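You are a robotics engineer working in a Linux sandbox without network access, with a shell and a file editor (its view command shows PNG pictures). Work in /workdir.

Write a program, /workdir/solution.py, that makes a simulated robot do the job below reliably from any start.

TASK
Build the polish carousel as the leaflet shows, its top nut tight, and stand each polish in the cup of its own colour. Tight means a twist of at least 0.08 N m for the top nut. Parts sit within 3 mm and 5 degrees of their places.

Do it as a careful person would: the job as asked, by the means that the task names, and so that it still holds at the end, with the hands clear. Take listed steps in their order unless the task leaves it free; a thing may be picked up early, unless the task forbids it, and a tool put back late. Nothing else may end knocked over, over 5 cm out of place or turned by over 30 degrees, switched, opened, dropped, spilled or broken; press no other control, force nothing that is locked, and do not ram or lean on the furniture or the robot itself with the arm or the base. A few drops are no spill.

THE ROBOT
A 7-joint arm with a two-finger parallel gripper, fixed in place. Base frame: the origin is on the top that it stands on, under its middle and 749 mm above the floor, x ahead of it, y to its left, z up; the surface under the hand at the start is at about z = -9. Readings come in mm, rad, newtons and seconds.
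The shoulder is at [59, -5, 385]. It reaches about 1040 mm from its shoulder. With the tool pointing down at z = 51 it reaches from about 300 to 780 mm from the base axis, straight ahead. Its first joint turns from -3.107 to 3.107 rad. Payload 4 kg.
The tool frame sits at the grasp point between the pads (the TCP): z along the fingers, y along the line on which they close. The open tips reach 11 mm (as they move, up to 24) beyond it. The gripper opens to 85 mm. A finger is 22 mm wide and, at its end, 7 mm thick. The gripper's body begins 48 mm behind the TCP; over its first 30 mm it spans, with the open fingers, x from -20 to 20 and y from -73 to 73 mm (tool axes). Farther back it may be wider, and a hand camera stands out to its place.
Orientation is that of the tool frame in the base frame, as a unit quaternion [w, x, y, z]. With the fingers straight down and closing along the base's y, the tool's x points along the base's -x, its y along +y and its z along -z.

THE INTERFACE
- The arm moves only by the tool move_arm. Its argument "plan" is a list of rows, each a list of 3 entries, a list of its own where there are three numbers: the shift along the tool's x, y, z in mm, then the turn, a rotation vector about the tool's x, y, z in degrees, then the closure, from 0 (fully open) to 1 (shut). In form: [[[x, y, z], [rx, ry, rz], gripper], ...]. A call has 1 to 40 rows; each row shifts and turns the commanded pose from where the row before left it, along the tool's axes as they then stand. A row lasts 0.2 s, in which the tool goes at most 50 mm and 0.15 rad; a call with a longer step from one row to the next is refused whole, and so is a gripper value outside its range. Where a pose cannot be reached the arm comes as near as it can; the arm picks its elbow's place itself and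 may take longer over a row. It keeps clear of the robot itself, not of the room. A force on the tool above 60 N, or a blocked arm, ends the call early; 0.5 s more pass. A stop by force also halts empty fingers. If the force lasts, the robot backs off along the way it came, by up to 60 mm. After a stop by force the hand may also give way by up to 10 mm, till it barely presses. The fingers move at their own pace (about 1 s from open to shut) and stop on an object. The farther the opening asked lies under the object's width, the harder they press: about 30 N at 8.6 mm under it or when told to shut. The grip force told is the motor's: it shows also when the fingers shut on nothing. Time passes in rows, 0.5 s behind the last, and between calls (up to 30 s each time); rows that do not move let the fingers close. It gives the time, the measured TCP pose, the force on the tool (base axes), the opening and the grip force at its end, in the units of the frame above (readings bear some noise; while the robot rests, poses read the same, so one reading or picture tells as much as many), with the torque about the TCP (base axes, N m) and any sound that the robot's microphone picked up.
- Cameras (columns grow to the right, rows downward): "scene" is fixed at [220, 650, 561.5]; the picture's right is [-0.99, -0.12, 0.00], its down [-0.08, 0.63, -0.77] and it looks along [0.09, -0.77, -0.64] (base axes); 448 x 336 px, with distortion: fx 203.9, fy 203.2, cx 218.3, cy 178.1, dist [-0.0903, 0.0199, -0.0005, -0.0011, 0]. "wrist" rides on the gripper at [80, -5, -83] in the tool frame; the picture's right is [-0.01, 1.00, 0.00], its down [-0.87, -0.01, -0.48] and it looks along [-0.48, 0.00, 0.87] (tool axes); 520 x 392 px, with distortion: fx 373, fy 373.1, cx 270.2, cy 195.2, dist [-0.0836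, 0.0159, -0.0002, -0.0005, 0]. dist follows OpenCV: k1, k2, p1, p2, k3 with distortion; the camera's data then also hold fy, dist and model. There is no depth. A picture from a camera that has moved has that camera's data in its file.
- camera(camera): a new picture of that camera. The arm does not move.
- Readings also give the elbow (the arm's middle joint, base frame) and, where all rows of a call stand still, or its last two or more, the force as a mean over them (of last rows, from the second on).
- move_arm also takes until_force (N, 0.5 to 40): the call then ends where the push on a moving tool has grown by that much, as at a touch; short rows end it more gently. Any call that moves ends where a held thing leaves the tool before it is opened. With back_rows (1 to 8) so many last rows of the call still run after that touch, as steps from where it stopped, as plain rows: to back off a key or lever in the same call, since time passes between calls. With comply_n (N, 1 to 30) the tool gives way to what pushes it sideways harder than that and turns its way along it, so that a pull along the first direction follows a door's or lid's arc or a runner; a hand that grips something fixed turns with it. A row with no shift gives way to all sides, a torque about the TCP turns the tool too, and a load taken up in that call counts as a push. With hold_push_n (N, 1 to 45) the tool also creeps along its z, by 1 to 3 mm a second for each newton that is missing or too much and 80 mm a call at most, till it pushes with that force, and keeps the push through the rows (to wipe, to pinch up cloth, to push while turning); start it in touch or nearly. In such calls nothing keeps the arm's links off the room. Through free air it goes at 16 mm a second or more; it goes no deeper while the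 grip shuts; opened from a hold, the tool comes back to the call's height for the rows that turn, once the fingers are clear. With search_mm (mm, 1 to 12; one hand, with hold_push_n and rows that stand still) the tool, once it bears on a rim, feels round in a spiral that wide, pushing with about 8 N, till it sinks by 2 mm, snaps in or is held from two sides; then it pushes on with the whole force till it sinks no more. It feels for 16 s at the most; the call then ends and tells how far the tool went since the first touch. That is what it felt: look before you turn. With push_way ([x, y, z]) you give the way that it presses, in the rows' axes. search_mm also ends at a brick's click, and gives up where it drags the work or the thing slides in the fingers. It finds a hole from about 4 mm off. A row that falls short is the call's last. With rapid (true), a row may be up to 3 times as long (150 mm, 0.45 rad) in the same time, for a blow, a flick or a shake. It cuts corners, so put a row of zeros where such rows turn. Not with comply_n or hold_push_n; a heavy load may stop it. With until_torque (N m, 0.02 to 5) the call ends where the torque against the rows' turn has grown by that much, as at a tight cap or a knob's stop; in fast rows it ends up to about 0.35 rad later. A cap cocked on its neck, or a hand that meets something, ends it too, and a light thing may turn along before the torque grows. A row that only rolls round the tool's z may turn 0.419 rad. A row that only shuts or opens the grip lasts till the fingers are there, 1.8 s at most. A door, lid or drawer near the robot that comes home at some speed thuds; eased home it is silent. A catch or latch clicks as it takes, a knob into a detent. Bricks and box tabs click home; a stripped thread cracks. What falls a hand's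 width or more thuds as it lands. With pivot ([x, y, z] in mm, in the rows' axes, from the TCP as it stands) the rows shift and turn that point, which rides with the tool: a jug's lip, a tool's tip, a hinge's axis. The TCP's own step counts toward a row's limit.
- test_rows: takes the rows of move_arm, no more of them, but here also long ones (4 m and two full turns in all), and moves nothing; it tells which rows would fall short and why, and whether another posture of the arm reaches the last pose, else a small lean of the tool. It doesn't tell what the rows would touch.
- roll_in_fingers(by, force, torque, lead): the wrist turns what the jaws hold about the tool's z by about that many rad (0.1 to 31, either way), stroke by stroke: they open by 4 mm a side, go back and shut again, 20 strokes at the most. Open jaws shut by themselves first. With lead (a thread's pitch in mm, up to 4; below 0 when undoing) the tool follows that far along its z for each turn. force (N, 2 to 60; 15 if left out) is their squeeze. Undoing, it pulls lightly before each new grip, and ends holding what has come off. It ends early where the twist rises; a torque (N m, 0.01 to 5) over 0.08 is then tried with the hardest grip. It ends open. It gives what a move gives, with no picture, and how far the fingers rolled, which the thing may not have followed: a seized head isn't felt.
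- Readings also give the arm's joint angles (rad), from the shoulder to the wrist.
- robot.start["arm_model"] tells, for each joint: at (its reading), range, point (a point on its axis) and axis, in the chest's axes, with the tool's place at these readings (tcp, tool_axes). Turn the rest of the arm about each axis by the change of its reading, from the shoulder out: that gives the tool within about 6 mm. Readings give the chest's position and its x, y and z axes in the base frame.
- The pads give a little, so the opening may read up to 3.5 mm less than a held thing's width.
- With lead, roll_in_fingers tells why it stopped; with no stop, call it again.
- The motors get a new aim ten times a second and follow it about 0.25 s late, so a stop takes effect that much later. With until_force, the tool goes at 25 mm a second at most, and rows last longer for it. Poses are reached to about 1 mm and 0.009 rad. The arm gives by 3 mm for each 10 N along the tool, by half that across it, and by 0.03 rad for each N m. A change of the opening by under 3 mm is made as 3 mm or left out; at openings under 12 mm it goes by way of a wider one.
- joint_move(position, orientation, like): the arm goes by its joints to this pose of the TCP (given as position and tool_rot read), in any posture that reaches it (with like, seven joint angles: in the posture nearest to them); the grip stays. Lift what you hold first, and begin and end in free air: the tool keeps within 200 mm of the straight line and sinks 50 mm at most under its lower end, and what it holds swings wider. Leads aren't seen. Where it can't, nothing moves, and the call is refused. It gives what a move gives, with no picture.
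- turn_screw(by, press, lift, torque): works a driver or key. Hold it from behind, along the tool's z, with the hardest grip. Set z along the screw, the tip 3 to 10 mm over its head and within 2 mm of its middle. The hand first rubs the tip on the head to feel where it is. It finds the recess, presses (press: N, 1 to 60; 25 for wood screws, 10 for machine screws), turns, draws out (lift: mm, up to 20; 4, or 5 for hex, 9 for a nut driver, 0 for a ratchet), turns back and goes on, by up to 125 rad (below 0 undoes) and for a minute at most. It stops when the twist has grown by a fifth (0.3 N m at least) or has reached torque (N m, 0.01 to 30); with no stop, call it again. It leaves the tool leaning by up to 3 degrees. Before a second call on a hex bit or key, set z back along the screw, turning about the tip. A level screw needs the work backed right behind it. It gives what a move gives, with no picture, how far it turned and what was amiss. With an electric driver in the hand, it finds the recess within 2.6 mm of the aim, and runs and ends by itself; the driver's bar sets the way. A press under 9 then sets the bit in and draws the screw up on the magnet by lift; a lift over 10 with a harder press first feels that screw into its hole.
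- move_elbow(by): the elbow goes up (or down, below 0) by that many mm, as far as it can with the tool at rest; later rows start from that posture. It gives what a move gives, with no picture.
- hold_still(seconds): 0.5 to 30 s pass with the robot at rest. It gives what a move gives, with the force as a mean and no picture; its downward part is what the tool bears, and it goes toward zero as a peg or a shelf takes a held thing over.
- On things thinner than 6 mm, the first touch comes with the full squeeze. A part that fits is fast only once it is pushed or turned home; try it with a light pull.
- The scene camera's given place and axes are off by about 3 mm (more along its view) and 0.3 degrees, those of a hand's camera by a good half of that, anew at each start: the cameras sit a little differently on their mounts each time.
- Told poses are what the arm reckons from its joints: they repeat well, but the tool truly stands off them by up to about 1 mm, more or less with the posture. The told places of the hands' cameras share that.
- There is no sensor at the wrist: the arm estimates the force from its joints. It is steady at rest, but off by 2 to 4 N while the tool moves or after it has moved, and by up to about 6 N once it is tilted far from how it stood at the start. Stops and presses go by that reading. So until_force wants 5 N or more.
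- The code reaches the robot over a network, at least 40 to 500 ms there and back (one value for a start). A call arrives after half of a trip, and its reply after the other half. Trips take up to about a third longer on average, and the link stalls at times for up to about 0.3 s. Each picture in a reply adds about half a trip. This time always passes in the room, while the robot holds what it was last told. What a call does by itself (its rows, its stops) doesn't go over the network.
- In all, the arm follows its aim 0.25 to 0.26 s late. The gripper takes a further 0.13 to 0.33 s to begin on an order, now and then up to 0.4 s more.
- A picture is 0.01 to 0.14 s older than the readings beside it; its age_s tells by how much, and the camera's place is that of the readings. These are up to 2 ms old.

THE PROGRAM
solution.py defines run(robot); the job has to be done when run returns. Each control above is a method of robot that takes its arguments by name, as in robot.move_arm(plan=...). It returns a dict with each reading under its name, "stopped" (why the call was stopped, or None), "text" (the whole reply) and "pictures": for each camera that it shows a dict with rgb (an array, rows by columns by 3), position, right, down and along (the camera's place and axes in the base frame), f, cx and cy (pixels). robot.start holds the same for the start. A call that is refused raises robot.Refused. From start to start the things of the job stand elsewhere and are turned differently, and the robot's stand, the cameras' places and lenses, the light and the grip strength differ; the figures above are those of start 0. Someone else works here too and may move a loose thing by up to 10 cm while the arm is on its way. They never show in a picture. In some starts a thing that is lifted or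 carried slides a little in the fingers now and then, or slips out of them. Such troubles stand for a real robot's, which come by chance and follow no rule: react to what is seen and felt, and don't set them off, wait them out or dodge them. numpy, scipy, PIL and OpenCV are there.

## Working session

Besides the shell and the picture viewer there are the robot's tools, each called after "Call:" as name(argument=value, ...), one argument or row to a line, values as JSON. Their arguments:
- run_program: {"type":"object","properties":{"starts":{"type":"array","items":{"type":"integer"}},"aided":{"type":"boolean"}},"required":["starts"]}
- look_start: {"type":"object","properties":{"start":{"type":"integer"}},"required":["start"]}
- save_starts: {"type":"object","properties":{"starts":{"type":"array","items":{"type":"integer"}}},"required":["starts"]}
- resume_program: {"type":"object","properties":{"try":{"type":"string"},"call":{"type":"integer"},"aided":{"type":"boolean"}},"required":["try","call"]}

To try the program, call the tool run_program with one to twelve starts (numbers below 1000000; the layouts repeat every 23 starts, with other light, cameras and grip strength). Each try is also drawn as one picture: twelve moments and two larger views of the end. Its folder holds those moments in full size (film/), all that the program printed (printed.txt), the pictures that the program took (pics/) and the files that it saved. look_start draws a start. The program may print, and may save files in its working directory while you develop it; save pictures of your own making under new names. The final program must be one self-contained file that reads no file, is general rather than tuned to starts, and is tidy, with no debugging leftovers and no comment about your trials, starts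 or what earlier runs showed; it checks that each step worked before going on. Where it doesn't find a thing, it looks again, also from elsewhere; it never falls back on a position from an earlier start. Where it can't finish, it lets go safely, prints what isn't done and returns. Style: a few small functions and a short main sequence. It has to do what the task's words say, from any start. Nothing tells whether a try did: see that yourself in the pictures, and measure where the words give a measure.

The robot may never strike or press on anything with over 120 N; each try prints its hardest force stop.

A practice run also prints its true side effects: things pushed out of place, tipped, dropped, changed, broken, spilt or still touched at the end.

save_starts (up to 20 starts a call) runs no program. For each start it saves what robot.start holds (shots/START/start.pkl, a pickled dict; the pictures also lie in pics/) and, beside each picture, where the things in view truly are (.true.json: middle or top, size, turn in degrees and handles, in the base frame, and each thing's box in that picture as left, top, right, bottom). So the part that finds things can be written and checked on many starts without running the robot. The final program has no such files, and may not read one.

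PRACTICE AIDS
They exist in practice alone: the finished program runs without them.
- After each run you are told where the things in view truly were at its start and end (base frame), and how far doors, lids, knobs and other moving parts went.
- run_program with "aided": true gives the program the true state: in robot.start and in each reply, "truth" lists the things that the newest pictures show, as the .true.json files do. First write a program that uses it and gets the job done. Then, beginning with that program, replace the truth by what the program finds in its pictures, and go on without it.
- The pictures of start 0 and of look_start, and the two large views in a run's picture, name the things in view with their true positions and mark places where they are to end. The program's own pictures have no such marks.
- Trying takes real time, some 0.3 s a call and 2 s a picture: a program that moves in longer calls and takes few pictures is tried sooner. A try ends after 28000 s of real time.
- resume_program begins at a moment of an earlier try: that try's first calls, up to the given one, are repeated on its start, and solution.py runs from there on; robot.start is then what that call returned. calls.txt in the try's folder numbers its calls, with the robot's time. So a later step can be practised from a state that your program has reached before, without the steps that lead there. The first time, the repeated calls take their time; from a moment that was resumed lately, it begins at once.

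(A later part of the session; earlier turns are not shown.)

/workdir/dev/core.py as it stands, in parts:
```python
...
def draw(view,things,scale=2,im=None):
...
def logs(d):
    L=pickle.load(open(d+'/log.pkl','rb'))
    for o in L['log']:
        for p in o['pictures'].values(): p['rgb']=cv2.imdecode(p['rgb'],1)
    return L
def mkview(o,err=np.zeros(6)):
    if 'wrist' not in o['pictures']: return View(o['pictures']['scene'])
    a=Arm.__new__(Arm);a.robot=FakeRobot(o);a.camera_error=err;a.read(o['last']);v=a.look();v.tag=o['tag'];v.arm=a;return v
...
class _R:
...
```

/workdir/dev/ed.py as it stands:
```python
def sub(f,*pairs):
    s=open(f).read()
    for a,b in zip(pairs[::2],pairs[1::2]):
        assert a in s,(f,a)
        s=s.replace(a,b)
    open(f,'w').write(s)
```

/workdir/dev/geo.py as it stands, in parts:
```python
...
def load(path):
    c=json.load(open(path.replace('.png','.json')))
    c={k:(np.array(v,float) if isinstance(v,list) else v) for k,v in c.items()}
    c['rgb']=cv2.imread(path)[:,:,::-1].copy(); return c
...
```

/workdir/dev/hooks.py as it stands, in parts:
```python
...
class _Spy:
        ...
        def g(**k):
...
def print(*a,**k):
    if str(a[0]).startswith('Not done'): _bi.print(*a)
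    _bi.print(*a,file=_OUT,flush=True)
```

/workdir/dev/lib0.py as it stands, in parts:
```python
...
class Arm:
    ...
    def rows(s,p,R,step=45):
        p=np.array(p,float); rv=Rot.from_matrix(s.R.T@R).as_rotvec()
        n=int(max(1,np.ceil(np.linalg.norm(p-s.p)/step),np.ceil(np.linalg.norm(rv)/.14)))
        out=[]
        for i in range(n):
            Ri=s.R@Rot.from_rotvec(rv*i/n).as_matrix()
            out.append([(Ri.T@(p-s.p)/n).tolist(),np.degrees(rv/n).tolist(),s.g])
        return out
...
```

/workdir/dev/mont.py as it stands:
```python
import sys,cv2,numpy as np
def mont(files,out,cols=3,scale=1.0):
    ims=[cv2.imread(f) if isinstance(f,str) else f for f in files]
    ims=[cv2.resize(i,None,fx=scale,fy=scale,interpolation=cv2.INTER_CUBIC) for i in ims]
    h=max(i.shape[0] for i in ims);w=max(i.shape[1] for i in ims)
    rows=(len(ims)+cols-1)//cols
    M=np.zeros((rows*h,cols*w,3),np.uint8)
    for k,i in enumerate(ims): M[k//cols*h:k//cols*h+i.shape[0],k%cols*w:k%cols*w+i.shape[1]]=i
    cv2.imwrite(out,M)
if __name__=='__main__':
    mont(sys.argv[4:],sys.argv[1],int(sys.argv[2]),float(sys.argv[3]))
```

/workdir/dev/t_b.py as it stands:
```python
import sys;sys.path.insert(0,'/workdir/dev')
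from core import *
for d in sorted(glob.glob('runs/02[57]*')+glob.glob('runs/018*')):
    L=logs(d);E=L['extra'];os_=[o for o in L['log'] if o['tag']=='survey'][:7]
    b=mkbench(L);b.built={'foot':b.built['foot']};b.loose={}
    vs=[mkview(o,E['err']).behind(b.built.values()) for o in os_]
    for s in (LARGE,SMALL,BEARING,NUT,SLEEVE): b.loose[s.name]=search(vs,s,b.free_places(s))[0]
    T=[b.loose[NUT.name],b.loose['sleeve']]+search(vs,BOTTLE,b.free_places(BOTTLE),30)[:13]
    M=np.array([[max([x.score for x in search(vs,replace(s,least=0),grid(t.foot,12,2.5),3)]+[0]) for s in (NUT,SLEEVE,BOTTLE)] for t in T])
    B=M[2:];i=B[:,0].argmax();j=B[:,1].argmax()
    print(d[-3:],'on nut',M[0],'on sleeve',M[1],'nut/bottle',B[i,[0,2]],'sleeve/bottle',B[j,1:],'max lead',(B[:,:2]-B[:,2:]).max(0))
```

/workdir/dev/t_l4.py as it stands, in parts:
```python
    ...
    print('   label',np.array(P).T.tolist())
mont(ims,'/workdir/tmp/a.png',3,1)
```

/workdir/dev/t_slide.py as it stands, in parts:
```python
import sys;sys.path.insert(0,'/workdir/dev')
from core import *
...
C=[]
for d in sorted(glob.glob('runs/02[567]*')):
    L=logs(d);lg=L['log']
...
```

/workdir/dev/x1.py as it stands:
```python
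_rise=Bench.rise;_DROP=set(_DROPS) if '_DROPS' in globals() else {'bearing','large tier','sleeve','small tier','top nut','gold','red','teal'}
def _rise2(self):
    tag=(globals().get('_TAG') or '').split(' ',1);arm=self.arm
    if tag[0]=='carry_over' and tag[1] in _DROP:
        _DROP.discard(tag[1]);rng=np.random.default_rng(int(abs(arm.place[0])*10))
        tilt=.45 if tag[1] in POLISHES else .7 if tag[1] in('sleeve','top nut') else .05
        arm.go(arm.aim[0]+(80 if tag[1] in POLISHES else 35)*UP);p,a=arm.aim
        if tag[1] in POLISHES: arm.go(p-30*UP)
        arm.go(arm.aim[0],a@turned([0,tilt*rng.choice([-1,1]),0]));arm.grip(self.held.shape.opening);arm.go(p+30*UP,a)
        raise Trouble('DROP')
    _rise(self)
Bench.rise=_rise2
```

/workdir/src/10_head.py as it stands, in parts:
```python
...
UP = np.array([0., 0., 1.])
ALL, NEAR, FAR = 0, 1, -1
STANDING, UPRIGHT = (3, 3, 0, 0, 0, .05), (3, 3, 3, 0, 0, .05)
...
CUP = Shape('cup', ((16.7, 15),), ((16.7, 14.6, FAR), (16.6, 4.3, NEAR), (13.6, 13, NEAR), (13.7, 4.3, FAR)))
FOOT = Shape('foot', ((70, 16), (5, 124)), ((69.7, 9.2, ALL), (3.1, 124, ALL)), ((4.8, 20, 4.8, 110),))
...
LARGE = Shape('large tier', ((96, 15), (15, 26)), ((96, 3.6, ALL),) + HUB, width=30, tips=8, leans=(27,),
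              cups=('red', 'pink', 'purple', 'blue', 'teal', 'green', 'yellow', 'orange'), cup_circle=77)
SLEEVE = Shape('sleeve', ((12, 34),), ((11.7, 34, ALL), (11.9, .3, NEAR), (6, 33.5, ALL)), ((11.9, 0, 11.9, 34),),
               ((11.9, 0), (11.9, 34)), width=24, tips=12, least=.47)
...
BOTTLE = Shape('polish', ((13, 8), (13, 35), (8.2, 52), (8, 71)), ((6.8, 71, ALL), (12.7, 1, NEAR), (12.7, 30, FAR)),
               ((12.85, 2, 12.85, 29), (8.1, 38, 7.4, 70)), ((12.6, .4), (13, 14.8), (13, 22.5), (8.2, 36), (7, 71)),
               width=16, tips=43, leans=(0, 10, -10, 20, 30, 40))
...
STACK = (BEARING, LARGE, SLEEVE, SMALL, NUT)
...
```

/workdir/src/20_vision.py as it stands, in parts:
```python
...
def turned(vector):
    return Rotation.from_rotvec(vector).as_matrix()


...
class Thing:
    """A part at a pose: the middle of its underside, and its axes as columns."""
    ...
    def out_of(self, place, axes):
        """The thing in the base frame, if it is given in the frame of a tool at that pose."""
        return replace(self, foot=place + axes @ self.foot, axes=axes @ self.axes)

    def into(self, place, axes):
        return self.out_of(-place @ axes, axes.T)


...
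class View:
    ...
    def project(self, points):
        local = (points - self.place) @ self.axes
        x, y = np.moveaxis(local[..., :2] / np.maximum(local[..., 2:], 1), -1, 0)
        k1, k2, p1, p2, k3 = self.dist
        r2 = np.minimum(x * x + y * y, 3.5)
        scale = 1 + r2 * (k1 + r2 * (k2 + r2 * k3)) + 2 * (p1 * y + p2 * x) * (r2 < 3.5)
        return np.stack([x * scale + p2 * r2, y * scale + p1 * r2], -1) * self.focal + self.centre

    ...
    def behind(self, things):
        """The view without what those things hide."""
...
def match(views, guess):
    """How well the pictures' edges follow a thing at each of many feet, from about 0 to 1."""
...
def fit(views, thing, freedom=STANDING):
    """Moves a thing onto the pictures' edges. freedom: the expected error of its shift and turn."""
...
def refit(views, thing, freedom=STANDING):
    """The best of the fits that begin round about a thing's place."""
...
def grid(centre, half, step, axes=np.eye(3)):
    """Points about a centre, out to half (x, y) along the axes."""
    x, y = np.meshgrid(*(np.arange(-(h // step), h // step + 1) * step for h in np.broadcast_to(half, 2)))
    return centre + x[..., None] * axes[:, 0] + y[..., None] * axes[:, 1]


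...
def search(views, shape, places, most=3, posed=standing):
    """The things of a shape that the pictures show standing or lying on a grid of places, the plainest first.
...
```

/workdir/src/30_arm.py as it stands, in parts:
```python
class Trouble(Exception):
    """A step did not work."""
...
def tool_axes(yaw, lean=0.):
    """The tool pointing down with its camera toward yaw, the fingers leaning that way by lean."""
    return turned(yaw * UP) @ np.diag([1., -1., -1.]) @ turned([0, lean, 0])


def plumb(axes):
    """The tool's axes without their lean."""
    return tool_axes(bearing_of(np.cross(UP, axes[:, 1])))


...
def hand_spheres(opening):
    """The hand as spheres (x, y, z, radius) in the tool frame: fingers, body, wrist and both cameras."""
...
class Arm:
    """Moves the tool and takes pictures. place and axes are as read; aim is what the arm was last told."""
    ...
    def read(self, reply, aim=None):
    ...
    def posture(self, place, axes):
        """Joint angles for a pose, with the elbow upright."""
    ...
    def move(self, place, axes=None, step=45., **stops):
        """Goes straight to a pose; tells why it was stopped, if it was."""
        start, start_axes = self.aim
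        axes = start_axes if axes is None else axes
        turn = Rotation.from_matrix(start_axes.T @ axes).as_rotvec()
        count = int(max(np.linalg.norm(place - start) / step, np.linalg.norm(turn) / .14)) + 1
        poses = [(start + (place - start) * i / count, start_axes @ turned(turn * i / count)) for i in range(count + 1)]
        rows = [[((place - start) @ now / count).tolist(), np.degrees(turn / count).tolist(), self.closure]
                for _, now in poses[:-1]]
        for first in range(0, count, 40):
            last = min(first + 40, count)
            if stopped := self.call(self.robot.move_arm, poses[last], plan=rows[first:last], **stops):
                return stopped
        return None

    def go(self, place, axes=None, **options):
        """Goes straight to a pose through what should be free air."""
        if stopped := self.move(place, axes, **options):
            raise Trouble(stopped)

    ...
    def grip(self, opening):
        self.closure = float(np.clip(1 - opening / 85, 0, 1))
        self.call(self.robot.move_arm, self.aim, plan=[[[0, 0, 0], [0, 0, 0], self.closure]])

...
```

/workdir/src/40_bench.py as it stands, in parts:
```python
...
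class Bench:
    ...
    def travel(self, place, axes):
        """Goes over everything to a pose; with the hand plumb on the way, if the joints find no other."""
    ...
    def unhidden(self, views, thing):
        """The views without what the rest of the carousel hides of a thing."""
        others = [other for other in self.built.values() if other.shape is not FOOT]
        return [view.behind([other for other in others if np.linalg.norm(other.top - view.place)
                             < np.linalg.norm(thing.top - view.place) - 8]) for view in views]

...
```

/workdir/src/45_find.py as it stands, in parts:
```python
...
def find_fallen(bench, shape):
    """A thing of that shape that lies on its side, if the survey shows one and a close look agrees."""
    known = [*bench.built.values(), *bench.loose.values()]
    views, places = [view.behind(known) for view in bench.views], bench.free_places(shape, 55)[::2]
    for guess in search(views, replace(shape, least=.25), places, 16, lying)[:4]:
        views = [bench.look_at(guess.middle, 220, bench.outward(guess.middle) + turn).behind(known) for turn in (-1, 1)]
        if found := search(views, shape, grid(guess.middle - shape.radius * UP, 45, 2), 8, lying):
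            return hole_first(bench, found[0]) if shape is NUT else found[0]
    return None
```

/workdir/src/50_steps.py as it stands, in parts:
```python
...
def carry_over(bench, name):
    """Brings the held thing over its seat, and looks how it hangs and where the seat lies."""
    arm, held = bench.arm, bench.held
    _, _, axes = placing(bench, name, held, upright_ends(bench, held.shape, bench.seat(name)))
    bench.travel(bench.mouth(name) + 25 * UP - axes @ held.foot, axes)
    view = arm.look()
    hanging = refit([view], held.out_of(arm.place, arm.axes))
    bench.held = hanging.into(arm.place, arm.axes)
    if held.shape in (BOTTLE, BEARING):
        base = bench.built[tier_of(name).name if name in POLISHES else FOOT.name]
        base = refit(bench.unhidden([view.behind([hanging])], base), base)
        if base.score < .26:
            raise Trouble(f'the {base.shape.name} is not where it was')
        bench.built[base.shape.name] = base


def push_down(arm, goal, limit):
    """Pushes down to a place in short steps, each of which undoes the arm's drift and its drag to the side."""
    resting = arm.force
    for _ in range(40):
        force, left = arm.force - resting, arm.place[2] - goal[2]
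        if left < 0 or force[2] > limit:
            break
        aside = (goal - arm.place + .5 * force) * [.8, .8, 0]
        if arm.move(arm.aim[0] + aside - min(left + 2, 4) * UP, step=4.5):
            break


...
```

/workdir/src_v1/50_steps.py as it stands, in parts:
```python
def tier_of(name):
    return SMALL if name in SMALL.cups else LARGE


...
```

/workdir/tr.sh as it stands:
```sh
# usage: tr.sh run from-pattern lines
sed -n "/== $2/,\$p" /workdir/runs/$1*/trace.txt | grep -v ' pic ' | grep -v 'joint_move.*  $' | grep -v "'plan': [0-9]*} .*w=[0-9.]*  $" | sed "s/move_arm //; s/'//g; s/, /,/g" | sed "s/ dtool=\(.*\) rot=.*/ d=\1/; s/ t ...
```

```bash
cd /workdir && cat > dev/t_s2.py <<'E'
import sys;sys.path.insert(0,'/workdir/dev')
from core import *
SH={s.name:s for s in STACK+(FOOT,BOTTLE,CUP)};ims=[];C=[]
for d in sorted(glob.glob('runs/02[567]*')):
    L=logs(d);lg=L['log']
    for o,p in zip(lg,lg[1:]):
        if o['tag']=='take sleeve' and (p['tag'] or '').startswith('carry'):
            v0,v1=mkview(o,L['extra']['err']),mkview(p,L['extra']['err'])
            n,f,a,s=o['fits'][0];g=Thing(SH[n],f,a).into(v0.arm.place,v0.arm.axes).out_of(v1.arm.place,v1.arm.axes)
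            A,D=fit([v1],g),refit([v1],g,UPRIGHT);C.append((v1,g))
            print(d[-3:],round(A.score,2),(A.foot-g.foot)@plumb(v1.arm.axes),round(D.score,2),(D.foot-g.foot)@plumb(v1.arm.axes))
            ims.append(cv2.getRectSubPix(draw(v1,[A],3),(330,400),tuple(map(float,v1.project(A.middle+5*UP)*3))))
mont(ims[:8],'tmp/a.png',4,1)
for r1,r2 in ((11.7,6),(11.4,6),(11.7,5.6),(11.4,5.6),(11.7,6.3),(11.9,6)):
    s=replace(SLEEVE,rims=((r1,34,ALL),(11.9,.3,NEAR),(r2,33.5,ALL)));F=[fit([v],replace(g,shape=s)) for v,g in C]
    print(r1,r2,np.mean([f.score for f in F]).round(3),np.mean([(f.foot-g.foot)@plumb(v.arm.axes) for f,(v,g) in zip(F,C)],0))
E
python dev/t_s2.py
```

```text
111 0.48 [0.38 0.3  0.  ] 0.51 [0.18 0.33 0.52]
112 0.39 [1.02 0.3  0.  ] 0.59 [-0.75  0.1   2.64]
113 0.38 [-0.39  0.42  0.  ] 0.54 [-1.76  0.39  2.25]
114 0.36 [-0.28  0.63  0.  ] 0.55 [-1.47  0.38  2.25]
115 0.41 [ 0.83 -0.08  0.  ] 0.53 [-0.35  0.3   2.1 ]
116 0.5 [-0.04 -0.95  0.  ] 0.55 [-0.95 -0.9   2.08]
117 0.49 [0.09 2.19 0.  ] 0.52 [-0.16  2.27  0.55]
118 0.4 [0.31 0.33 0.  ] 0.53 [-1.35  0.61  2.68]
112 0.37 [0.87 0.56 0.  ] 0.54 [-0.55  0.01  2.47]
115 0.4 [1.1  0.59 0.  ] 0.49 [0.26 0.88 1.51]
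103 0.36 [-0.47 -0.13  0.  ] 0.57 [-1.42  0.14  1.63]
104 0.37 [-0.63  0.51  0.  ] 0.54 [-1.84  0.37  1.95]
11.7 6 0.409 [0.23 0.39 0.  ]
11.4 6 0.477 [0.04 0.43 0.  ]
11.7 5.6 0.544 [0.59 0.5  0.  ]
11.4 5.6 0.483 [0.27 0.52 0.  ]
11.7 6.3 0.465 [-0.03  0.42  0.  ]
11.9 6 0.387 [0.24 0.41 0.  ]
```

View /workdir/tmp/a.png

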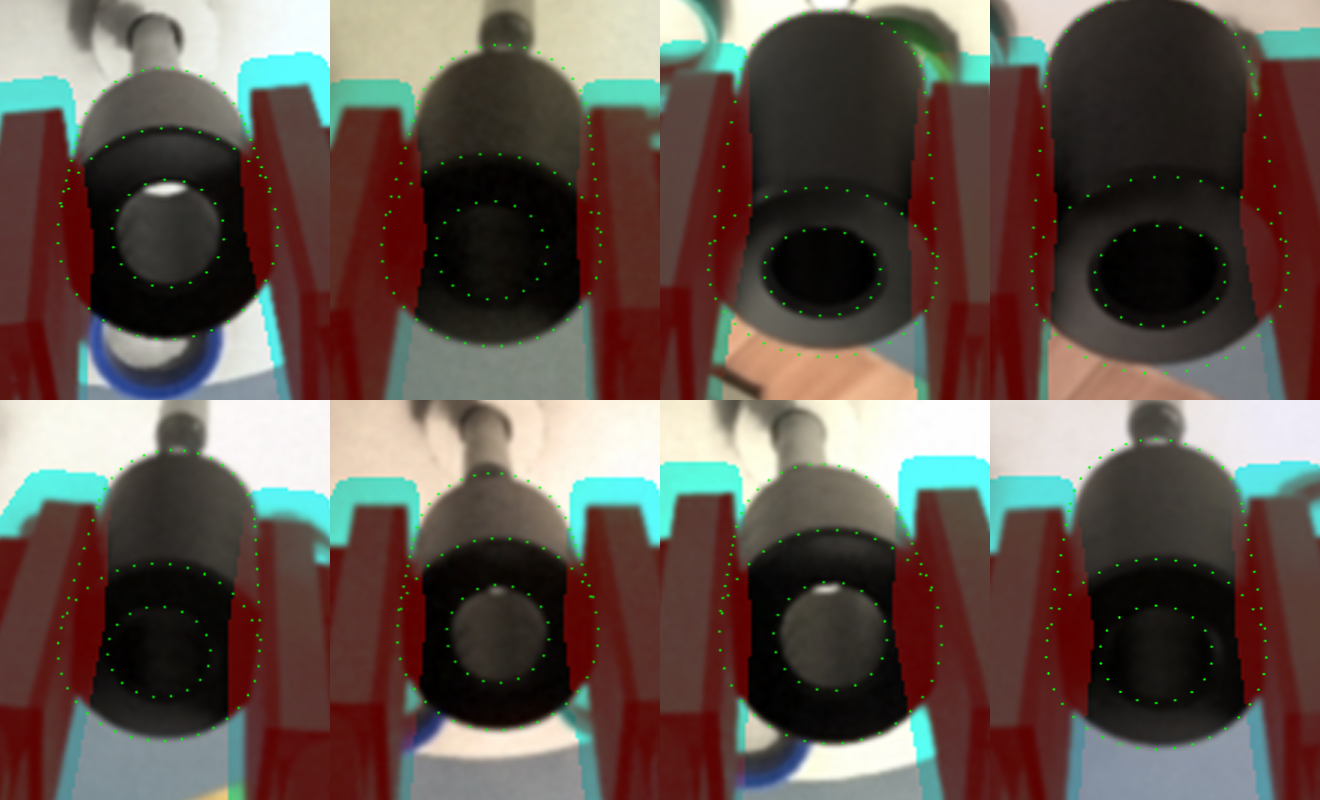

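```bash
cd /workdir && python - <<'E'
import re
s=open('dev/t_s2.py').read()
s=s[:s.index('for r1,r2 in')].replace("            print(d[-3:]","            0 and print(d[-3:]")+'''
import itertools
R=[]
for r1,h1,r2,h2,r3 in itertools.product((11.5,11.7,11.9),(33.3,33.7,34),(5.4,5.6,5.8),(33.2,33.6,34),(11.6,11.9)):
    s=replace(SLEEVE,rims=((r1,h1,ALL),(r3,.3,NEAR),(r2,h2,ALL)));F=[fit([v],replace(g,shape=s)) for v,g in C]
    R.append((np.mean([f.score for f in F]).round(3),r1,h1,r2,h2,r3))
for sc,r1,h1,r2,h2,r3 in sorted(R)[::-1][:5]:
    s=replace(SLEEVE,rims=((r1,h1,ALL),(r3,.3,NEAR),(r2,h2,ALL)));F=[fit([v],replace(g,shape=s)) for v,g in C];G=[refit([v],replace(g,shape=s),UPRIGHT) for v,g in C]
    print(sc,r1,h1,r2,h2,r3,np.mean([(f.foot-g.foot)@plumb(v.arm.axes) for f,(v,g) in zip(F,C)],0),max(g.score-f.score for f,g in zip(F,G)).round(2))
'''
open('dev/t_s2.py','w').write(s)
E
python dev/t_s2.py
```

```text
0.741 11.9 33.3 5.6 33.2 11.6 [0.34 0.5  0.  ] 0.1
0.714 11.9 33.3 5.4 33.2 11.6 [0.33 0.51 0.  ] 0.1
0.68 11.7 33.3 5.6 33.2 11.6 [0.34 0.5  0.  ] 0.18
0.674 11.9 33.3 5.6 33.6 11.6 [0.37 0.5  0.  ] 0.1
0.673 11.9 33.3 5.4 33.6 11.6 [0.36 0.52 0.  ] 0.09
```

```bash
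cd /workdir && python - <<'E'
import sys;sys.path.insert(0,'dev')
from ed import sub
sub('src/10_head.py',"((11.7, 34, ALL), (11.9, .3, NEAR), (6, 33.5, ALL))","((11.9, 33.3, ALL), (11.6, .3, NEAR), (5.6, 33.2, ALL))")
s=open('src/50_steps.py').read()
a=s.index("    hanging = refit([view]");b=s.index("def push_down(")
s=s[:a]+'''    expected = held.out_of(arm.place, arm.axes)
    hanging, slid = fit([view], expected), refit([view], expected, UPRIGHT)
    if slid.score > hanging.score + .12:
        hanging = slid
    bench.held = hanging.into(arm.place, arm.axes)
    if held.shape is not LARGE:
        base = bench.built.get(tier_of(name).name, bench.built[FOOT.name])
        base = refit(bench.unhidden([view.behind([hanging])], base), base)
        if base.score < .26:
            raise Trouble(f'the {base.shape.name} is not where it was')
        bench.built[base.shape.name] = base


'''+s[b:]
open('src/50_steps.py','w').write(s)
sub('src/45_find.py',"search(views, shape, grid(guess.middle","search(views, replace(shape, least=.42), grid(guess.middle")
E
python dev/t_b.py | cut -c1-150; cat > dev/x0.py <<'E'
_DROPS={'top nut','grey','blue'}
E
python - <<'E'
import sys;sys.path.insert(0,'/workdir/dev')
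from ed import sub
sub('/workdir/dev/x1.py',"        arm.go(arm.aim[0],a@turned([0,tilt*rng","""        if tag[1]=='top nut':
            q=self.middle+self.axes@[-200,0,0];a=tool_axes(self.front+1.2);p=q+150*UP;self.travel(p,a);b=tool_axes(self.front+1.2,1.15);arm.go(p,b);arm.go(q+50*UP,b);arm.grip(45);arm.go(p,b);arm.go(p,a);raise Trouble('DROP')
        arm.go(arm.aim[0],a@turned([0,tilt*rng""")
E
sh mk.sh dev/x0.py dev/x1.py && echo built
```

```text
105 on nut [0.63 0.24 0.27] on sleeve [0.31 0.61 0.34] nut/bottle [0.39 0.47] sleeve/bottle [0.4  0.59] max lead [-0.06 -0.09]
106 on nut [0.75 0.26 0.27] on sleeve [0.39 0.6  0.35] nut/bottle [0.36 0.58] sleeve/bottle [0.41 0.58] max lead [-0.16 -0.13]
107 on nut [0.7  0.27 0.25] on sleeve [0.25 0.57 0.42] nut/bottle [0.38 0.54] sleeve/bottle [0.41 0.61] max lead [-0.13 -0.12]
108 on nut [0.61 0.19 0.22] on sleeve [0.34 0.61 0.4 ] nut/bottle [0.41 0.56] sleeve/bottle [0.41 0.56] max lead [-0.1  -0.11]
109 on nut [0.63 0.21 0.26] on sleeve [0.34 0.66 0.37] nut/bottle [0.36 0.45] sleeve/bottle [0.39 0.55] max lead [-0.1  -0.11]
110 on nut [0.55 0.22 0.2 ] on sleeve [0.37 0.65 0.33] nut/bottle [0.37 0.58] sleeve/bottle [0.39 0.58] max lead [-0.09 -0.04]
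111 on nut [0.58 0.25 0.26] on sleeve [0.37 0.6  0.41] nut/bottle [0.41 0.61] sleeve/bottle [0.39 0.6 ] max lead [-0.15 -0.11]
112 on nut [0.71 0.2  0.27] on sleeve [0.32 0.63 0.37] nut/bottle [0.4  0.55] sleeve/bottle [0.4  0.55] max lead [-0.11 -0.1 ]
113 on nut [0.68 0.23 0.21] on sleeve [0.38 0.65 0.37] nut/bottle [0.38 0.52] sleeve/bottle [0.38 0.51] max lead [-0.14 -0.13]
114 on nut [0.76 0.29 0.26] on sleeve [0.38 0.61 0.37] nut/bottle [0.39 0.51] sleeve/bottle [0.41 0.51] max lead [-0.11 -0.1 ]
115 on nut [0.69 0.25 0.21] on sleeve [0.33 0.67 0.42] nut/bottle [0.39 0.62] sleeve/bottle [0.43 0.61] max lead [-0.11 -0.12]
116 on nut [0.7  0.25 0.25] on sleeve [0.43 0.7  0.34] nut/bottle [0.38 0.63] sleeve/bottle [0.45 0.63] max lead [-0.12 -0.1 ]
117 on nut [0.73 0.3  0.26] on sleeve [0.39 0.68 0.35] nut/bottle [0.4  0.58] sleeve/bottle [0.42 0.58] max lead [-0.1 -0.1]
118 on nut [0.71 0.24 0.22] on sleeve [0.38 0.64 0.34] nut/bottle [0.36 0.56] sleeve/bottle [0.41 0.56] max lead [-0.11 -0.12]
103 on nut [0.68 0.2  0.27] on sleeve [0.37 0.58 0.39] nut/bottle [0.42 0.46] sleeve/bottle [0.41 0.66] max lead [-0.04 -0.11]
104 on nut [0.69 0.28 0.28] on sleeve [0.33 0.58 0.41] nut/bottle [0.45 0.61] sleeve/bottle [0.46 0.61] max lead [-0.09 -0.08]
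built
```

Call:
run_program(
  starts=[107,110,112],
  aided=true,
)

```text
start 107: the program ran to its end; ended at 1103 s after 483 calls; force stops 0; side effects: none; picture: runs/028_start107/film.png
truly, at the start (base frame, mm): bronze bearing middle [591.0, -1.0, 13.0], turned -158.0 degrees; spacer sleeve middle [556.0, 70.0, 26.0], turned -137.0 degrees; red display polish middle [380.0, 532.0, 44.0], turned 73.0 degrees; orange display polish middle [533.0, 481.0, 44.0], turned 54.0 degrees; yellow display polish middle [403.0, 649.0, 44.0], turned 155.0 degrees; green display polish middle [375.0, 462.0, 44.0], turned 165.0 degrees; teal display polish middle [505.0, 658.0, 44.0], turned -180.0 degrees; blue display polish middle [454.0, 491.0, 44.0], turned -175.0 degrees; purple display polish middle [375.0, 601.0, 44.0], turned 138.0 degrees; pink display polish middle [467.0, 546.0, 44.0], turned 76.0 degrees; large tier middle [417.0, 47.0, 22.0], turned 120.0 degrees; white display polish middle [508.0, 599.0, 44.0], turned -9.0 degrees; grey display polish middle [312.0, 565.0, 44.0], turned -169.0 degrees; black display polish middle [322.0, 463.0, 44.0], turned -106.0 degrees; brown display polish middle [430.0, 619.0, 44.0], turned 169.0 degrees; gold display polish middle [551.0, 533.0, 44.0], turned -94.0 degrees
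truly, at the end (base frame, mm): red display polish middle [380.0, 532.0, 44.0], turned 73.0 degrees; orange display polish middle [533.0, 481.0, 44.0], turned 54.0 degrees; yellow display polish middle [403.0, 649.0, 44.0], turned 155.0 degrees; green display polish middle [375.0, 462.0, 44.0], turned 165.0 degrees; teal display polish middle [505.0, 658.0, 44.0], turned -180.0 degrees; blue display polish middle [454.0, 491.0, 44.0], turned -175.0 degrees; purple display polish middle [375.0, 601.0, 44.0], turned 138.0 degrees; pink display polish middle [467.0, 546.0, 44.0], turned 76.0 degrees; large tier middle [444.0, 316.0, 47.0], turned 94.0 degrees; white display polish middle [508.0, 599.0, 44.0], turned -9.0 degrees; grey display polish middle [312.0, 565.0, 44.0], turned -169.0 degrees; black display polish middle [322.0, 463.0, 44.0], turned -106.0 degrees; brown display polish middle [430.0, 619.0, 44.0], turned 169.0 degrees; gold display polish middle [551.0, 533.0, 44.0], turned -94.0 degrees; small tier middle [444.0, 316.0, 107.0], turned 94.0 degrees; top nut middle [446.0, 76.0, 20.0], turned 144.0 degrees
#205 carry_over top nut: DROP
#275 tighten: it is not tight on its seat
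#344 tighten: it is not tight on its seat
#413 tighten: it is not tight on its seat
#482 tighten: it is not tight on its seat
Not done: top nut, white, gold, brown, black, grey, red, pink, purple, blue, teal, green, yellow, orange.

start 110: the program ran to its end; ended at 3448 s after 1471 calls; force stops 0; side effects: none; picture: runs/028_start110/film.png
truly, at the start (base frame, mm): bronze bearing middle [795.0, 26.0, 11.0], turned -51.0 degrees; spacer sleeve middle [749.0, 58.0, 24.0], turned 8.0 degrees; red display polish middle [282.0, 167.0, 42.0], turned 29.0 degrees; orange display polish middle [378.0, 385.0, 42.0], turned -177.0 degrees; yellow display polish middle [248.0, 279.0, 42.0], turned 81.0 degrees; green display polish middle [289.0, 433.0, 42.0], turned 122.0 degrees; teal display polish middle [336.0, 348.0, 42.0], turned -54.0 degrees; blue display polish middle [267.0, 352.0, 42.0], turned 98.0 degrees; purple display polish middle [423.0, 347.0, 42.0], turned -37.0 degrees; pink display polish middle [258.0, 234.0, 42.0], turned -58.0 degrees; large tier middle [661.0, -43.0, 20.0], turned 166.0 degrees; white display polish middle [325.0, 409.0, 42.0], turned 53.0 degrees; grey display polish middle [224.0, 362.0, 42.0], turned 36.0 degrees; black display polish middle [312.0, 252.0, 42.0], turned -78.0 degrees; brown display polish middle [346.0, 309.0, 42.0], turned 2.0 degrees; gold display polish middle [333.0, 217.0, 42.0], turned 138.0 degrees
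truly, at the end (base frame, mm): red display polish middle [533.0, 221.0, 72.0], turned 44.0 degrees; orange display polish middle [573.0, 165.0, 74.0], turned 137.0 degrees; yellow display polish middle [546.0, 114.0, 72.0], turned -17.0 degrees; green display polish middle [494.0, 86.0, 72.0], turned -21.0 degrees; teal display polish middle [439.0, 102.0, 72.0], turned -38.0 degrees; blue display polish middle [409.0, 152.0, 72.0], turned 12.0 degrees; purple display polish middle [426.0, 210.0, 72.0], turned 66.0 degrees; pink display polish middle [477.0, 239.0, 72.0], turned -17.0 degrees; large tier middle [486.0, 162.0, 45.0], turned 142.0 degrees; white display polish middle [548.0, 193.0, 50.0], turned -47.0 degrees; grey display polish middle [523.0, 150.0, 132.0], turned 152.0 degrees; black display polish middle [500.0, 92.0, 117.0], turned 53.0 degrees; brown display polish middle [448.0, 149.0, 132.0], turned 25.0 degrees; gold display polish middle [462.0, 195.0, 132.0], turned 16.0 degrees; small tier middle [486.0, 162.0, 105.0], turned 145.0 degrees; top nut middle [486.0, 161.0, 130.0], turned -130.0 degrees
#205 carry_over top nut: DROP
#278 tighten: it is not tight on its seat
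#520 carry_over brown: stopped in row 5: the held thing left the tool; the commanded pose is now the measured one
#585 carry_over grey: DROP
#688 carry_over blue: DROP
#1231 confirm white: it is not in its seat
#1278 confirm white: it is not in its seat
#1349 confirm black: it is not in its seat
#1420 confirm black: it is not in its seat
#1468 confirm green: it is not in its seat
Not done: white, black, green, orange.
#203 carry_over top nut heard thud
#440 lower top nut spiral

start 112: the program ran to its end; ended at 962 s after 481 calls; force stops 0; side effects: none; picture: runs/028_start112/film.png
truly, at the start (base frame, mm): spacer sleeve middle [772.0, -14.0, 21.0], turned -145.0 degrees; red display polish middle [393.0, 187.0, 39.0], turned 7.0 degrees; orange display polish middle [413.0, 258.0, 39.0], turned 180.0 degrees; yellow display polish middle [301.0, 203.0, 39.0], turned -179.0 degrees; green display polish middle [317.0, 164.0, 39.0], turned -49.0 degrees; teal display polish middle [262.0, 322.0, 39.0], turned -67.0 degrees; blue display polish middle [339.0, 345.0, 39.0], turned 148.0 degrees; purple display polish middle [364.0, 236.0, 39.0], turned 116.0 degrees; pink display polish middle [356.0, 390.0, 39.0], turned -102.0 degrees; large tier middle [665.0, -135.0, 17.0], turned 158.0 degrees; white display polish middle [309.0, 258.0, 39.0], turned -21.0 degrees; grey display polish middle [501.0, 276.0, 39.0], turned 88.0 degrees; black display polish middle [444.0, 306.0, 39.0], turned 167.0 degrees; brown display polish middle [429.0, 350.0, 39.0], turned 10.0 degrees; gold display polish middle [356.0, 306.0, 39.0], turned 144.0 degrees; small tier middle [690.0, 40.0, 17.0], turned 158.0 degrees
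truly, at the end (base frame, mm): red display polish middle [393.0, 187.0, 39.0], turned 7.0 degrees; orange display polish middle [413.0, 258.0, 39.0], turned 180.0 degrees; yellow display polish middle [301.0, 203.0, 39.0], turned -179.0 degrees; green display polish middle [317.0, 164.0, 39.0], turned -49.0 degrees; teal display polish middle [262.0, 322.0, 39.0], turned -67.0 degrees; blue display polish middle [339.0, 345.0, 39.0], turned 148.0 degrees; purple display polish middle [364.0, 236.0, 39.0], turned 116.0 degrees; pink display polish middle [356.0, 390.0, 39.0], turned -102.0 degrees; large tier middle [518.0, 92.0, 42.0], turned 130.0 degrees; white display polish middle [309.0, 258.0, 39.0], turned -21.0 degrees; grey display polish middle [501.0, 276.0, 39.0], turned 88.0 degrees; black display polish middle [444.0, 306.0, 39.0], turned 167.0 degrees; brown display polish middle [429.0, 350.0, 39.0], turned 10.0 degrees; gold display polish middle [356.0, 306.0, 39.0], turned 144.0 degrees; small tier middle [518.0, 91.0, 102.0], turned 137.0 degrees; top nut middle [671.0, -99.0, 15.0], turned 86.0 degrees
#200 carry_over top nut: DROP
#273 tighten: it is not tight on its seat
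#342 tighten: it is not tight on its seat
#411 tighten: it is not tight on its seat
#480 tighten: it is not tight on its seat
Not done: top nut, white, gold, brown, black, grey, red, pink, purple, blue, teal, green, yellow, orange.
#177 slid small tier [-0.2 -0.4  2.4] tilt 0
#198 carry_over top nut heard thud
```

```bash
cd /workdir; f(){ sed "s/move_arm //; s/'//g; s/, /,/g; s/ t=[0-9.]*//; s/ Mz=[-0-9.]*//; s/ dtool=.*//" | cut -c1-170; }; grep -n 'TRUE \(white\|black\|orange\|brown\|grey\|blue\|green\)\|heard\|TROUBLE' runs/028_start110/trace.txt | f
```

```text
273:  #203 {plan: 1} p=[645.1,32.6,152.1] F=[3.0,1.6,-1.2] w=44.9  {heard: thud}
276:TROUBLE DROP
359:TROUBLE it is not tight on its seat
611:      TRUE white [511.0,194.0,167.0] d 311 tilt 0
625:      TRUE white [510.0,194.0,131.0] d 36 tilt 3
675:TROUBLE stopped in row 5: the held thing left the tool; the commanded pose is now the measured one
685:      TRUE brown [337.0,249.0,20.0] d 65 tilt 90
735:      TRUE black [486.0,121.0,168.0] d 252 tilt 1
749:      TRUE white [509.0,194.0,132.0] d 1 tilt 0
750:      TRUE black [486.0,120.0,132.0] d 36 tilt 0
772:TROUBLE DROP
782:      TRUE grey [172.0,284.0,20.0] d 96 tilt 90
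935:TROUBLE DROP
946:      TRUE blue [321.0,350.0,20.0] d 58 tilt 90
1002:      TRUE green [493.0,86.0,109.0] d 408 tilt 0
1016:      TRUE green [492.0,86.0,72.0] d 37 tilt 0
1068:      TRUE orange [562.0,170.0,107.0] d 290 tilt 0
1082:      TRUE orange [561.0,170.0,72.0] d 35 tilt 0
1166:      TRUE blue [585.0,-55.0,42.0] d 484 tilt 0
1167:      TRUE black [496.0,92.0,118.0] d 33 tilt 101
1202:      TRUE blue [409.0,153.0,107.0] d 280 tilt 0
1216:      TRUE blue [409.0,152.0,72.0] d 35 tilt 0
1433:      TRUE brown [277.0,429.0,42.0] d 191 tilt 0
1468:      TRUE brown [448.0,149.0,167.0] d 351 tilt 0
1482:      TRUE brown [448.0,150.0,132.0] d 35 tilt 0
1572:      TRUE white [526.0,172.0,119.0] d 30 tilt 98
1573:      TRUE grey [340.0,387.0,42.0] d 198 tilt 0
1608:      TRUE grey [525.0,150.0,167.0] d 326 tilt 0
1622:      TRUE orange [573.0,165.0,74.0] d 13 tilt 24
1623:      TRUE white [548.0,193.0,50.0] d 76 tilt 90
1624:      TRUE grey [523.0,150.0,132.0] d 35 tilt 0
1738:TROUBLE it is not in its seat
1809:TROUBLE it is not in its seat
1904:TROUBLE it is not in its seat
1999:TROUBLE it is not in its seat
2071:TROUBLE it is not in its seat
```

```bash
cd /workdir && f(){ sed "s/move_arm //; s/'//g; s/, /,/g; s/ t=[0-9.]*//; s/ Mz=[-0-9.]*//; s/ dtool=.*//" | cut -c1-150; }; sed -n '1136,1167p' runs/028_start110/trace.txt | grep -v ' pic \|refit' | f; echo ...; sed -n '1540,1573p' runs/028_start110/trace.txt | grep -v ' pic \|refit' | f; echo OLD; n=$(grep -n 'crash' runs/018_start110/trace.txt | head -1 | cut -d: -f1); sed -n "$((n-14)),$((n+3))p" runs/018_start110/trace.txt | grep -v ' pic ' | f; grep -n 'TRUE white' runs/018_start110/trace.txt
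```

```text
  #811 {plan: 2} p=[298.3,347.7,147.0] F=[1.2,0.9,-1.5] w=85.0  
  #813 {plan: 2} p=[298.0,347.6,228.2] F=[4.0,-0.2,-1.7] w=85.0  
  #814 joint_move {like: [0.88,0.5,0.0,1.84,-0.0,0.81,1.05]} p=[333.9,329.9,228.0] F=[2.4,0.4,-2.7] w=85.0  
  #815 {plan: 2} p=[333.0,328.7,146.3] F=[3.3,-0.6,-0.8] w=85.0  
== take brown
  #817 {plan: 1} p=[333.0,328.9,147.3] F=[2.7,-0.3,-1.7] w=30.4  
  #818 {plan: 2} p=[333.9,328.9,227.8] F=[3.1,0.5,-0.5] w=30.4  
  #819 joint_move {like: [0.62,0.69,0.0,1.58,-0.4,1.17,-0.75]} p=[347.9,340.8,227.3] F=[3.2,-0.4,-1.8] w=30.4  
  #820 {plan: 4} p=[347.2,341.2,91.1] F=[1.6,-0.8,-1.0] w=30.4  
  #822 {plan: 1} p=[347.4,341.2,71.7] F=[2.1,0.6,0.5] w=30.4  
  #823 {plan: 8,until_force: 8} p=[347.2,341.0,37.1] F=[2.8,0.6,0.1] w=30.4  
  #825 {plan: 1} p=[347.2,340.9,37.3] F=[2.9,0.9,0.1] w=15.6  
== set_down
  #826 {plan: 6} p=[348.1,341.2,262.4] F=[2.7,0.6,-1.0] w=15.6  
  #827 joint_move {like: [0.37,1.12,0.0,1.02,0.84,1.78,-2.37]} p=[590.6,-37.5,262.8] F=[2.8,-2.2,-4.3] w=15.6  
  #828 {plan: 4} p=[590.6,-37.4,90.0] F=[2.8,-1.8,-3.4] w=15.6  
  #829 {plan: 9,until_force: 8} p=[589.9,-38.1,70.0] F=[2.8,-3.7,-2.0] w=15.6 stopped in row 9: TOUCH 
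== release
  #830 {plan: 1} p=[589.9,-38.1,69.9] F=[2.9,-3.7,-2.4] w=30.4  
  #831 {plan: 4} p=[590.0,-38.2,125.0] F=[4.1,-1.5,-1.6] w=30.4  
== survey
  #832 {plan: 3} p=[590.6,-38.6,228.2] F=[2.5,-1.8,-2.1] w=30.4  
  #833 joint_move {like: [-0.13,0.88,0.0,0.99,-0.16,1.19,1.07]} p=[712.8,-39.6,257.4] F=[0.4,0.0,-2.0] w=30.4  
  #834 {plan: 1} p=[712.8,-39.3,258.4] F=[1.4,1.8,-2.3] w=30.4  
      TRUE blue [585.0,-55.0,42.0] d 484 tilt 0
      TRUE black [496.0,92.0,118.0] d 33 tilt 101
...
  #1097 {plan: 2} p=[190.2,267.6,147.0] F=[1.6,0.5,-0.2] w=85.0  
== take black
  #1099 {plan: 1} p=[190.2,267.7,147.1] F=[1.6,0.6,-0.2] w=30.4  
  #1100 {plan: 2} p=[191.2,268.6,228.5] F=[1.5,2.2,-0.7] w=30.4  
  REFUSED joint_move {position: [147.4803249542943,280.55079975015883,227.56044871971682],orientation: [0.1490169571328681,-0.07418315257566407,0.9859
  #1101 {plan: 1} p=[190.9,268.2,227.8] F=[1.4,1.3,-0.5] w=30.4  
  #1102 joint_move {like: [1.27,0.26,0.0,2.25,-0.0,0.63,2.02]} p=[147.4,280.1,227.2] F=[2.3,0.4,-0.4] w=30.4  
  #1103 {plan: 3} p=[147.5,280.9,227.8] F=[2.9,0.8,-2.1] w=30.4  
  #1104 {plan: 4} p=[146.5,281.1,91.3] F=[1.4,0.4,-2.1] w=30.4  
  #1106 {plan: 1} p=[147.2,280.7,71.5] F=[1.6,1.1,-1.3] w=30.4  
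  #1107 {plan: 8,until_force: 8} p=[147.6,281.1,36.6] F=[4.3,1.0,-1.0] w=30.4  
  #1109 {plan: 1} p=[147.5,280.9,36.8] F=[4.3,1.1,-1.0] w=15.6  
== set_down
  #1110 {plan: 5} p=[148.4,280.3,261.4] F=[3.5,0.4,-1.9] w=15.6  
  REFUSED joint_move {position: [329.0654520526546,401.08920431681486,261.22442533404467],orientation: [0.24808731869147627,0.7316696872506958,-0.3324
  #1111 {plan: 3} p=[148.9,280.3,261.8] F=[2.2,0.5,-1.6] w=15.6  
  #1112 joint_move {like: [0.98,0.55,0.0,1.6,-0.0,0.99,-1.84]} p=[328.8,400.9,260.8] F=[2.3,0.4,-2.4] w=15.6  
  #1113 {plan: 10} p=[328.8,401.5,260.3] F=[3.0,0.2,-3.1] w=15.6  
  #1114 {plan: 4} p=[329.7,400.7,88.7] F=[4.3,-0.5,-3.9] w=15.2  
  #1115 {plan: 9,until_force: 8} p=[329.2,401.0,70.6] F=[4.2,1.7,-4.4] w=15.2 stopped in row 9: TOUCH 
== release
  #1116 {plan: 1} p=[329.2,400.9,70.6] F=[4.2,1.8,-4.5] w=30.4  
  #1117 {plan: 4} p=[329.0,400.4,125.6] F=[3.4,-0.5,-4.3] w=30.4  
== survey
  #1118 {plan: 3} p=[329.3,400.3,228.1] F=[4.1,-0.7,-4.5] w=30.4  
  #1119 joint_move {like: [-0.13,0.88,0.0,0.99,-0.16,1.19,1.07]} p=[712.9,-39.8,257.7] F=[1.2,0.4,-1.6] w=30.4  
  #1120 {plan: 1} p=[712.6,-39.0,257.6] F=[1.1,0.6,-2.8] w=30.4  
      TRUE white [526.0,172.0,119.0] d 30 tilt 98
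      TRUE grey [340.0,387.0,42.0] d 198 tilt 0
OLD
  #299 {plan: 1} p=[423.8,348.3,74.7] F=[0.3,1.9,-0.5] w=15.6  
== put purple
  #300 {plan: 5} p=[423.5,347.1,264.4] F=[0.0,-1.1,-3.3] w=15.6  
  #301 joint_move {like: [0.53,0.45,0.0,1.77,-0.0,0.93,1.84]} p=[432.1,217.6,264.4] F=[-0.5,-1.2,-1.6] w=15.6  
  #302 {plan: 3} p=[432.1,217.5,140.5] F=[1.8,-0.3,-2.9] w=15.6  
      TRUE purple [432.0,217.0,108.0] d 146 tilt 1
    fit polish S s=0.38 at=[432.9,217.0,72.8]
    fit polish G s=0.48 at=[433.2,216.2,71.1]
    refit large tier S s=0.60 at=[485.8,160.9,32.0]
  #304 {plan: 3} p=[430.9,216.7,118.7] F=[1.2,1.0,-1.8] w=15.6  
  #305 {plan: 7,until_force: 8} p=[431.8,216.7,102.8] F=[1.9,-0.8,3.0] w=15.6  
SEAT purple [ 0.1 -0.3 -1.4] h 28.1
  #306 {plan: 1} p=[431.2,216.8,103.8] F=[1.7,0.1,-1.4] w=15.6  
  #307 {plan: 1} p=[431.1,216.7,103.6] F=[1.3,0.1,-1.7] w=30.4  {heard: crash,thud}
  #308 {plan: 4} p=[431.3,216.7,159.3] F=[0.7,0.6,-2.0] w=30.4  
      TRUE purple [432.0,217.0,72.0] d 36 tilt 0
      TRUE white [12509.0,3370.0,-60720.0] d 62106 tilt 44
233:      TRUE white [509.0, 196.0, 166.0] d 308 tilt 1
244:      TRUE white [509.0, 195.0, 131.0] d 35 tilt 3
334:      TRUE white [508.0, 195.0, 132.0] d 1 tilt 0
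458:      TRUE white [12509.0, 3370.0, -60720.0] d 62106 tilt 44
```

```bash
cd /workdir && cat > dev/t_swing.py <<'E'
import sys;sys.path.insert(0,'/workdir/dev')
from core import *
import re,collections
S=_R().start;M=S['arm_model'];arm=Arm(_R())
def fk(q):
    R=np.eye(3);t=np.zeros(3)
    for a,p,ax,x in zip(M['at'],M['point'],M['axis'],q):
        r=turned(np.array(ax)*(x-a));t=t+R@(p-r@p);R=R@r
    return R@M['tcp']+t+S['chest position'],R@np.array(M['tool_axes']).T
H=hand_spheres(30);rows=[]
for d in sys.argv[1:]:
    L=pickle.load(open(d+'/log.pkl','rb'));E=L['extra'];post=E['things']['foot'][0];prev=None;pp=None
    for l in open(d+'/trace.txt'):
        if l.startswith('=='): tag=l[3:].strip()
        m=re.match(r"\s+#(\d+) (\w+) .* p=(\[.*?\])",l)
        if not m: continue
        if m[2]=='joint_move':
            q=np.array(eval(re.search(r"like': (\[.*?\])",l)[1]))
            if prev is not None:
                q0=arm.posture(pp,fk(prev)[1]);P=[fk(q0+(q-q0)*s) for s in np.linspace(0,1,31)]
                C=np.array([p+H[:,:3]@A.T for p,A in P]);lean=[np.degrees(np.arccos(-A[2,2])) for p,A in P]
                over=np.maximum(np.hypot(*(C-post).T[:2])-48,(C-post).T[2]-160).T-H[:,3]
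                x,back,h=((C-E['mid'])@E['B']).T;leaf=np.maximum(np.maximum((195+.58*h-back)*.86,h-270),abs(x)-330).T-H[:,3]
                rows.append((d[-7:],int(m[1]),tag,round(min(P[0][0][2],P[-1][0][2])-min(p[2] for p,_ in P)),round(over.min()),round(leaf.min()),round(lean[0]),round(max(lean)),round(lean[-1])))
            prev=q
        pp=np.array(eval(m[3]))
print(len(rows),'sink');[print(r) for r in sorted(rows,key=lambda r:-r[3])[:8]]
print('ordinary sink');[print(r) for r in sorted([r for r in rows if r[7]<45],key=lambda r:-r[3])[:5]]
print('carousel');[print(r) for r in sorted([r for r in rows if r[1]>300 and r[2].split()[-1] not in('nut','tier','sleeve','tighten')],key=lambda r:r[4])[:8]]
print('leaflet');[print(r) for r in sorted(rows,key=lambda r:r[5])[:8]]
print('extra lean',sorted(r[7]-max(r[6],r[8]) for r in rows)[-8:]);[print(r) for r in rows if r[1] in(827,833,1119) and '110' in r[0]]
E
python dev/t_swing.py runs/025* runs/028_start110; python - <<'E'
import pickle,glob,collections
C=collections.defaultdict(list)
for d in sorted(glob.glob('/workdir/runs/02[5-7]*')+glob.glob('/workdir/runs/018*')):
    L=pickle.load(open(d+'/log.pkl','rb'));z=L['extra']['mid'][2];S={}
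    for o in L['log']:
        for t in o.get('truth',[]):
            h=t['centre'][2]-z
            if 'polish' in t['name'] and (abs(h-65)<4 or abs(h-125)<4): S.setdefault(t['name'].split()[0],[]).append(t.get('tilt',0))
    for n,v in S.items():
        if max(v)>0: C[n].append((d[-3:],max(v),sum(x>0 for x in v),len(v)))
print(dict(C))
E
```

```text
{'white': [('106', 3, 12, 49), ('107', 3, 12, 49), ('108', 3, 12, 49), ('109', 3, 12, 49), ('110', 3, 12, 28), ('111', 3, 12, 52), ('112', 3, 84, 268), ('113', 3, 12, 52), ('114', 3, 12, 52), ('115', 3, 12, 143), ('116', 3, 12, 52), ('117', 3, 12, 52), ('118', 3, 12, 52), ('112', 3, 32, 152), ('115', 3, 12, 52), ('103', 3, 16, 178), ('104', 3, 76, 155)], 'gold': [('106', 3, 8, 45), ('107', 3, 8, 45), ('108', 3, 8, 45), ('109', 3, 8, 45), ('110', 3, 25, 45), ('111', 3, 8, 48), ('112', 3, 80, 264), ('113', 3, 8, 48), ('114', 3, 8, 48), ('115', 3, 8, 139), ('116', 3, 8, 48), ('117', 3, 8, 48), ('118', 3, 8, 48), ('112', 3, 28, 148), ('115', 3, 8, 48)], 'brown': [('106', 3, 4, 41), ('107', 3, 4, 41), ('108', 3, 4, 41), ('109', 3, 4, 41), ('110', 3, 21, 41), ('111', 3, 4, 44), ('113', 3, 4, 44), ('114', 3, 4, 44), ('115', 3, 4, 135), ('116', 3, 4, 44), ('117', 3, 4, 44), ('118', 3, 4, 44), ('112', 3, 24, 144), ('115', 3, 4, 44), ('104', 1, 60, 139)], 'black': [('110', 1, 17, 37), ('112', 2, 12, 196), ('112', 2, 20, 140), ('104', 1, 60, 135)], 'grey': [('110', 1, 17, 33), ('104', 1, 60, 131)], 'red': [('112', 2, 12, 128), ('112', 1, 8, 124)], 'pink': [('112', 2, 12, 124), ('112', 1, 8, 120)], 'purple': [('112', 2, 8, 120), ('112', 1, 8, 116)], 'blue': [('112', 1, 4, 116), ('112', 1, 4, 112)]}Traceback (most recent call last):
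  File "/workdir/dev/t_swing.py", line 4, in <module>
    S=_R().start;M=S['arm_model'];arm=Arm(_R())
      ^^
NameError: name '_R' is not defined
```

```bash
cd /workdir && sed -i 's/^import re,collections/import re,collections;from core import _R/' dev/t_swing.py && python dev/t_swing.py runs/025* runs/028_start110
```

```text
1155 sink
('tart110', 1015, 'set_down', 50, 90, 160, 26, 64, 64)
('tart110', 827, 'set_down', 45, 18, 189, 26, 64, 64)
('tart110', 833, 'survey', 40, 74, 151, 64, 64, 10)
('tart110', 1021, 'survey', 40, 24, 262, 64, 64, 10)
('tart110', 927, 'survey', 25, 32, 262, 65, 65, 10)
('tart110', 398, 'set_down', 24, 80, 97, 26, 64, 64)
('tart117', 143, 'carry_over large tier', 17, -12, 160, 27, 27, 27)
('tart118', 196, 'carry_over large tier', 17, -13, 160, 27, 27, 27)
ordinary sink
('tart117', 143, 'carry_over large tier', 17, -12, 160, 27, 27, 27)
('tart118', 196, 'carry_over large tier', 17, -13, 160, 27, 27, 27)
('tart111', 141, 'carry_over large tier', 14, -6, 168, 27, 27, 27)
('tart114', 451, 'carry_over yellow', 14, 61, 250, 30, 30, 30)
('tart110', 152, 'take sleeve', 14, -6, 229, 27, 27, 10)
carousel
('tart110', 464, 'inspect', 0, 1, 230, 0, 10, 10)
('tart110', 373, 'find_fallen', 0, 15, 133, 0, 0, 0)
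('tart110', 827, 'set_down', 45, 18, 189, 26, 64, 64)
('tart110', 311, 'find_fallen', 0, 22, 167, 0, 0, 0)
('tart110', 1021, 'survey', 40, 24, 262, 64, 64, 10)
('tart110', 343, 'inspect', 0, 25, 143, 17, 17, 10)
('tart114', 462, 'take orange', 7, 26, 228, 30, 30, 10)
('tart110', 927, 'survey', 25, 32, 262, 65, 65, 10)
leaflet
('tart110', 270, 'find_fallen', 1, 72, 48, 0, 10, 10)
('tart110', 266, 'find_fallen', 0, 38, 49, 19, 19, 0)
('tart110', 275, 'tighten', 1, -2, 51, 10, 10, 0)
('tart110', 1318, 'find_fallen', 1, 108, 54, 10, 10, 0)
('tart110', 1322, 'find_fallen', 0, 106, 54, 0, 10, 10)
('tart110', 1314, 'find_fallen', 1, 107, 56, 0, 10, 10)
('tart110', 1338, 'find_fallen', 0, 108, 56, 10, 10, 0)
('tart110', 1344, 'confirm black', 0, 64, 56, 0, 0, 0)
extra lean [0, 0, 0, 0, 1, 1, 4, 5]
('tart110', 827, 'set_down', 45, 18, 189, 26, 64, 64)
('tart110', 833, 'survey', 40, 74, 151, 64, 64, 10)
('tart110', 1119, 'survey', 0, 57, 262, 0, 10, 10)/workdir/dev/t_swing.py:21: RuntimeWarning: invalid value encountered in arccos
  C=np.array([p+H[:,:3]@A.T for p,A in P]);lean=[np.degrees(np.arccos(-A[2,2])) for p,A in P]
```

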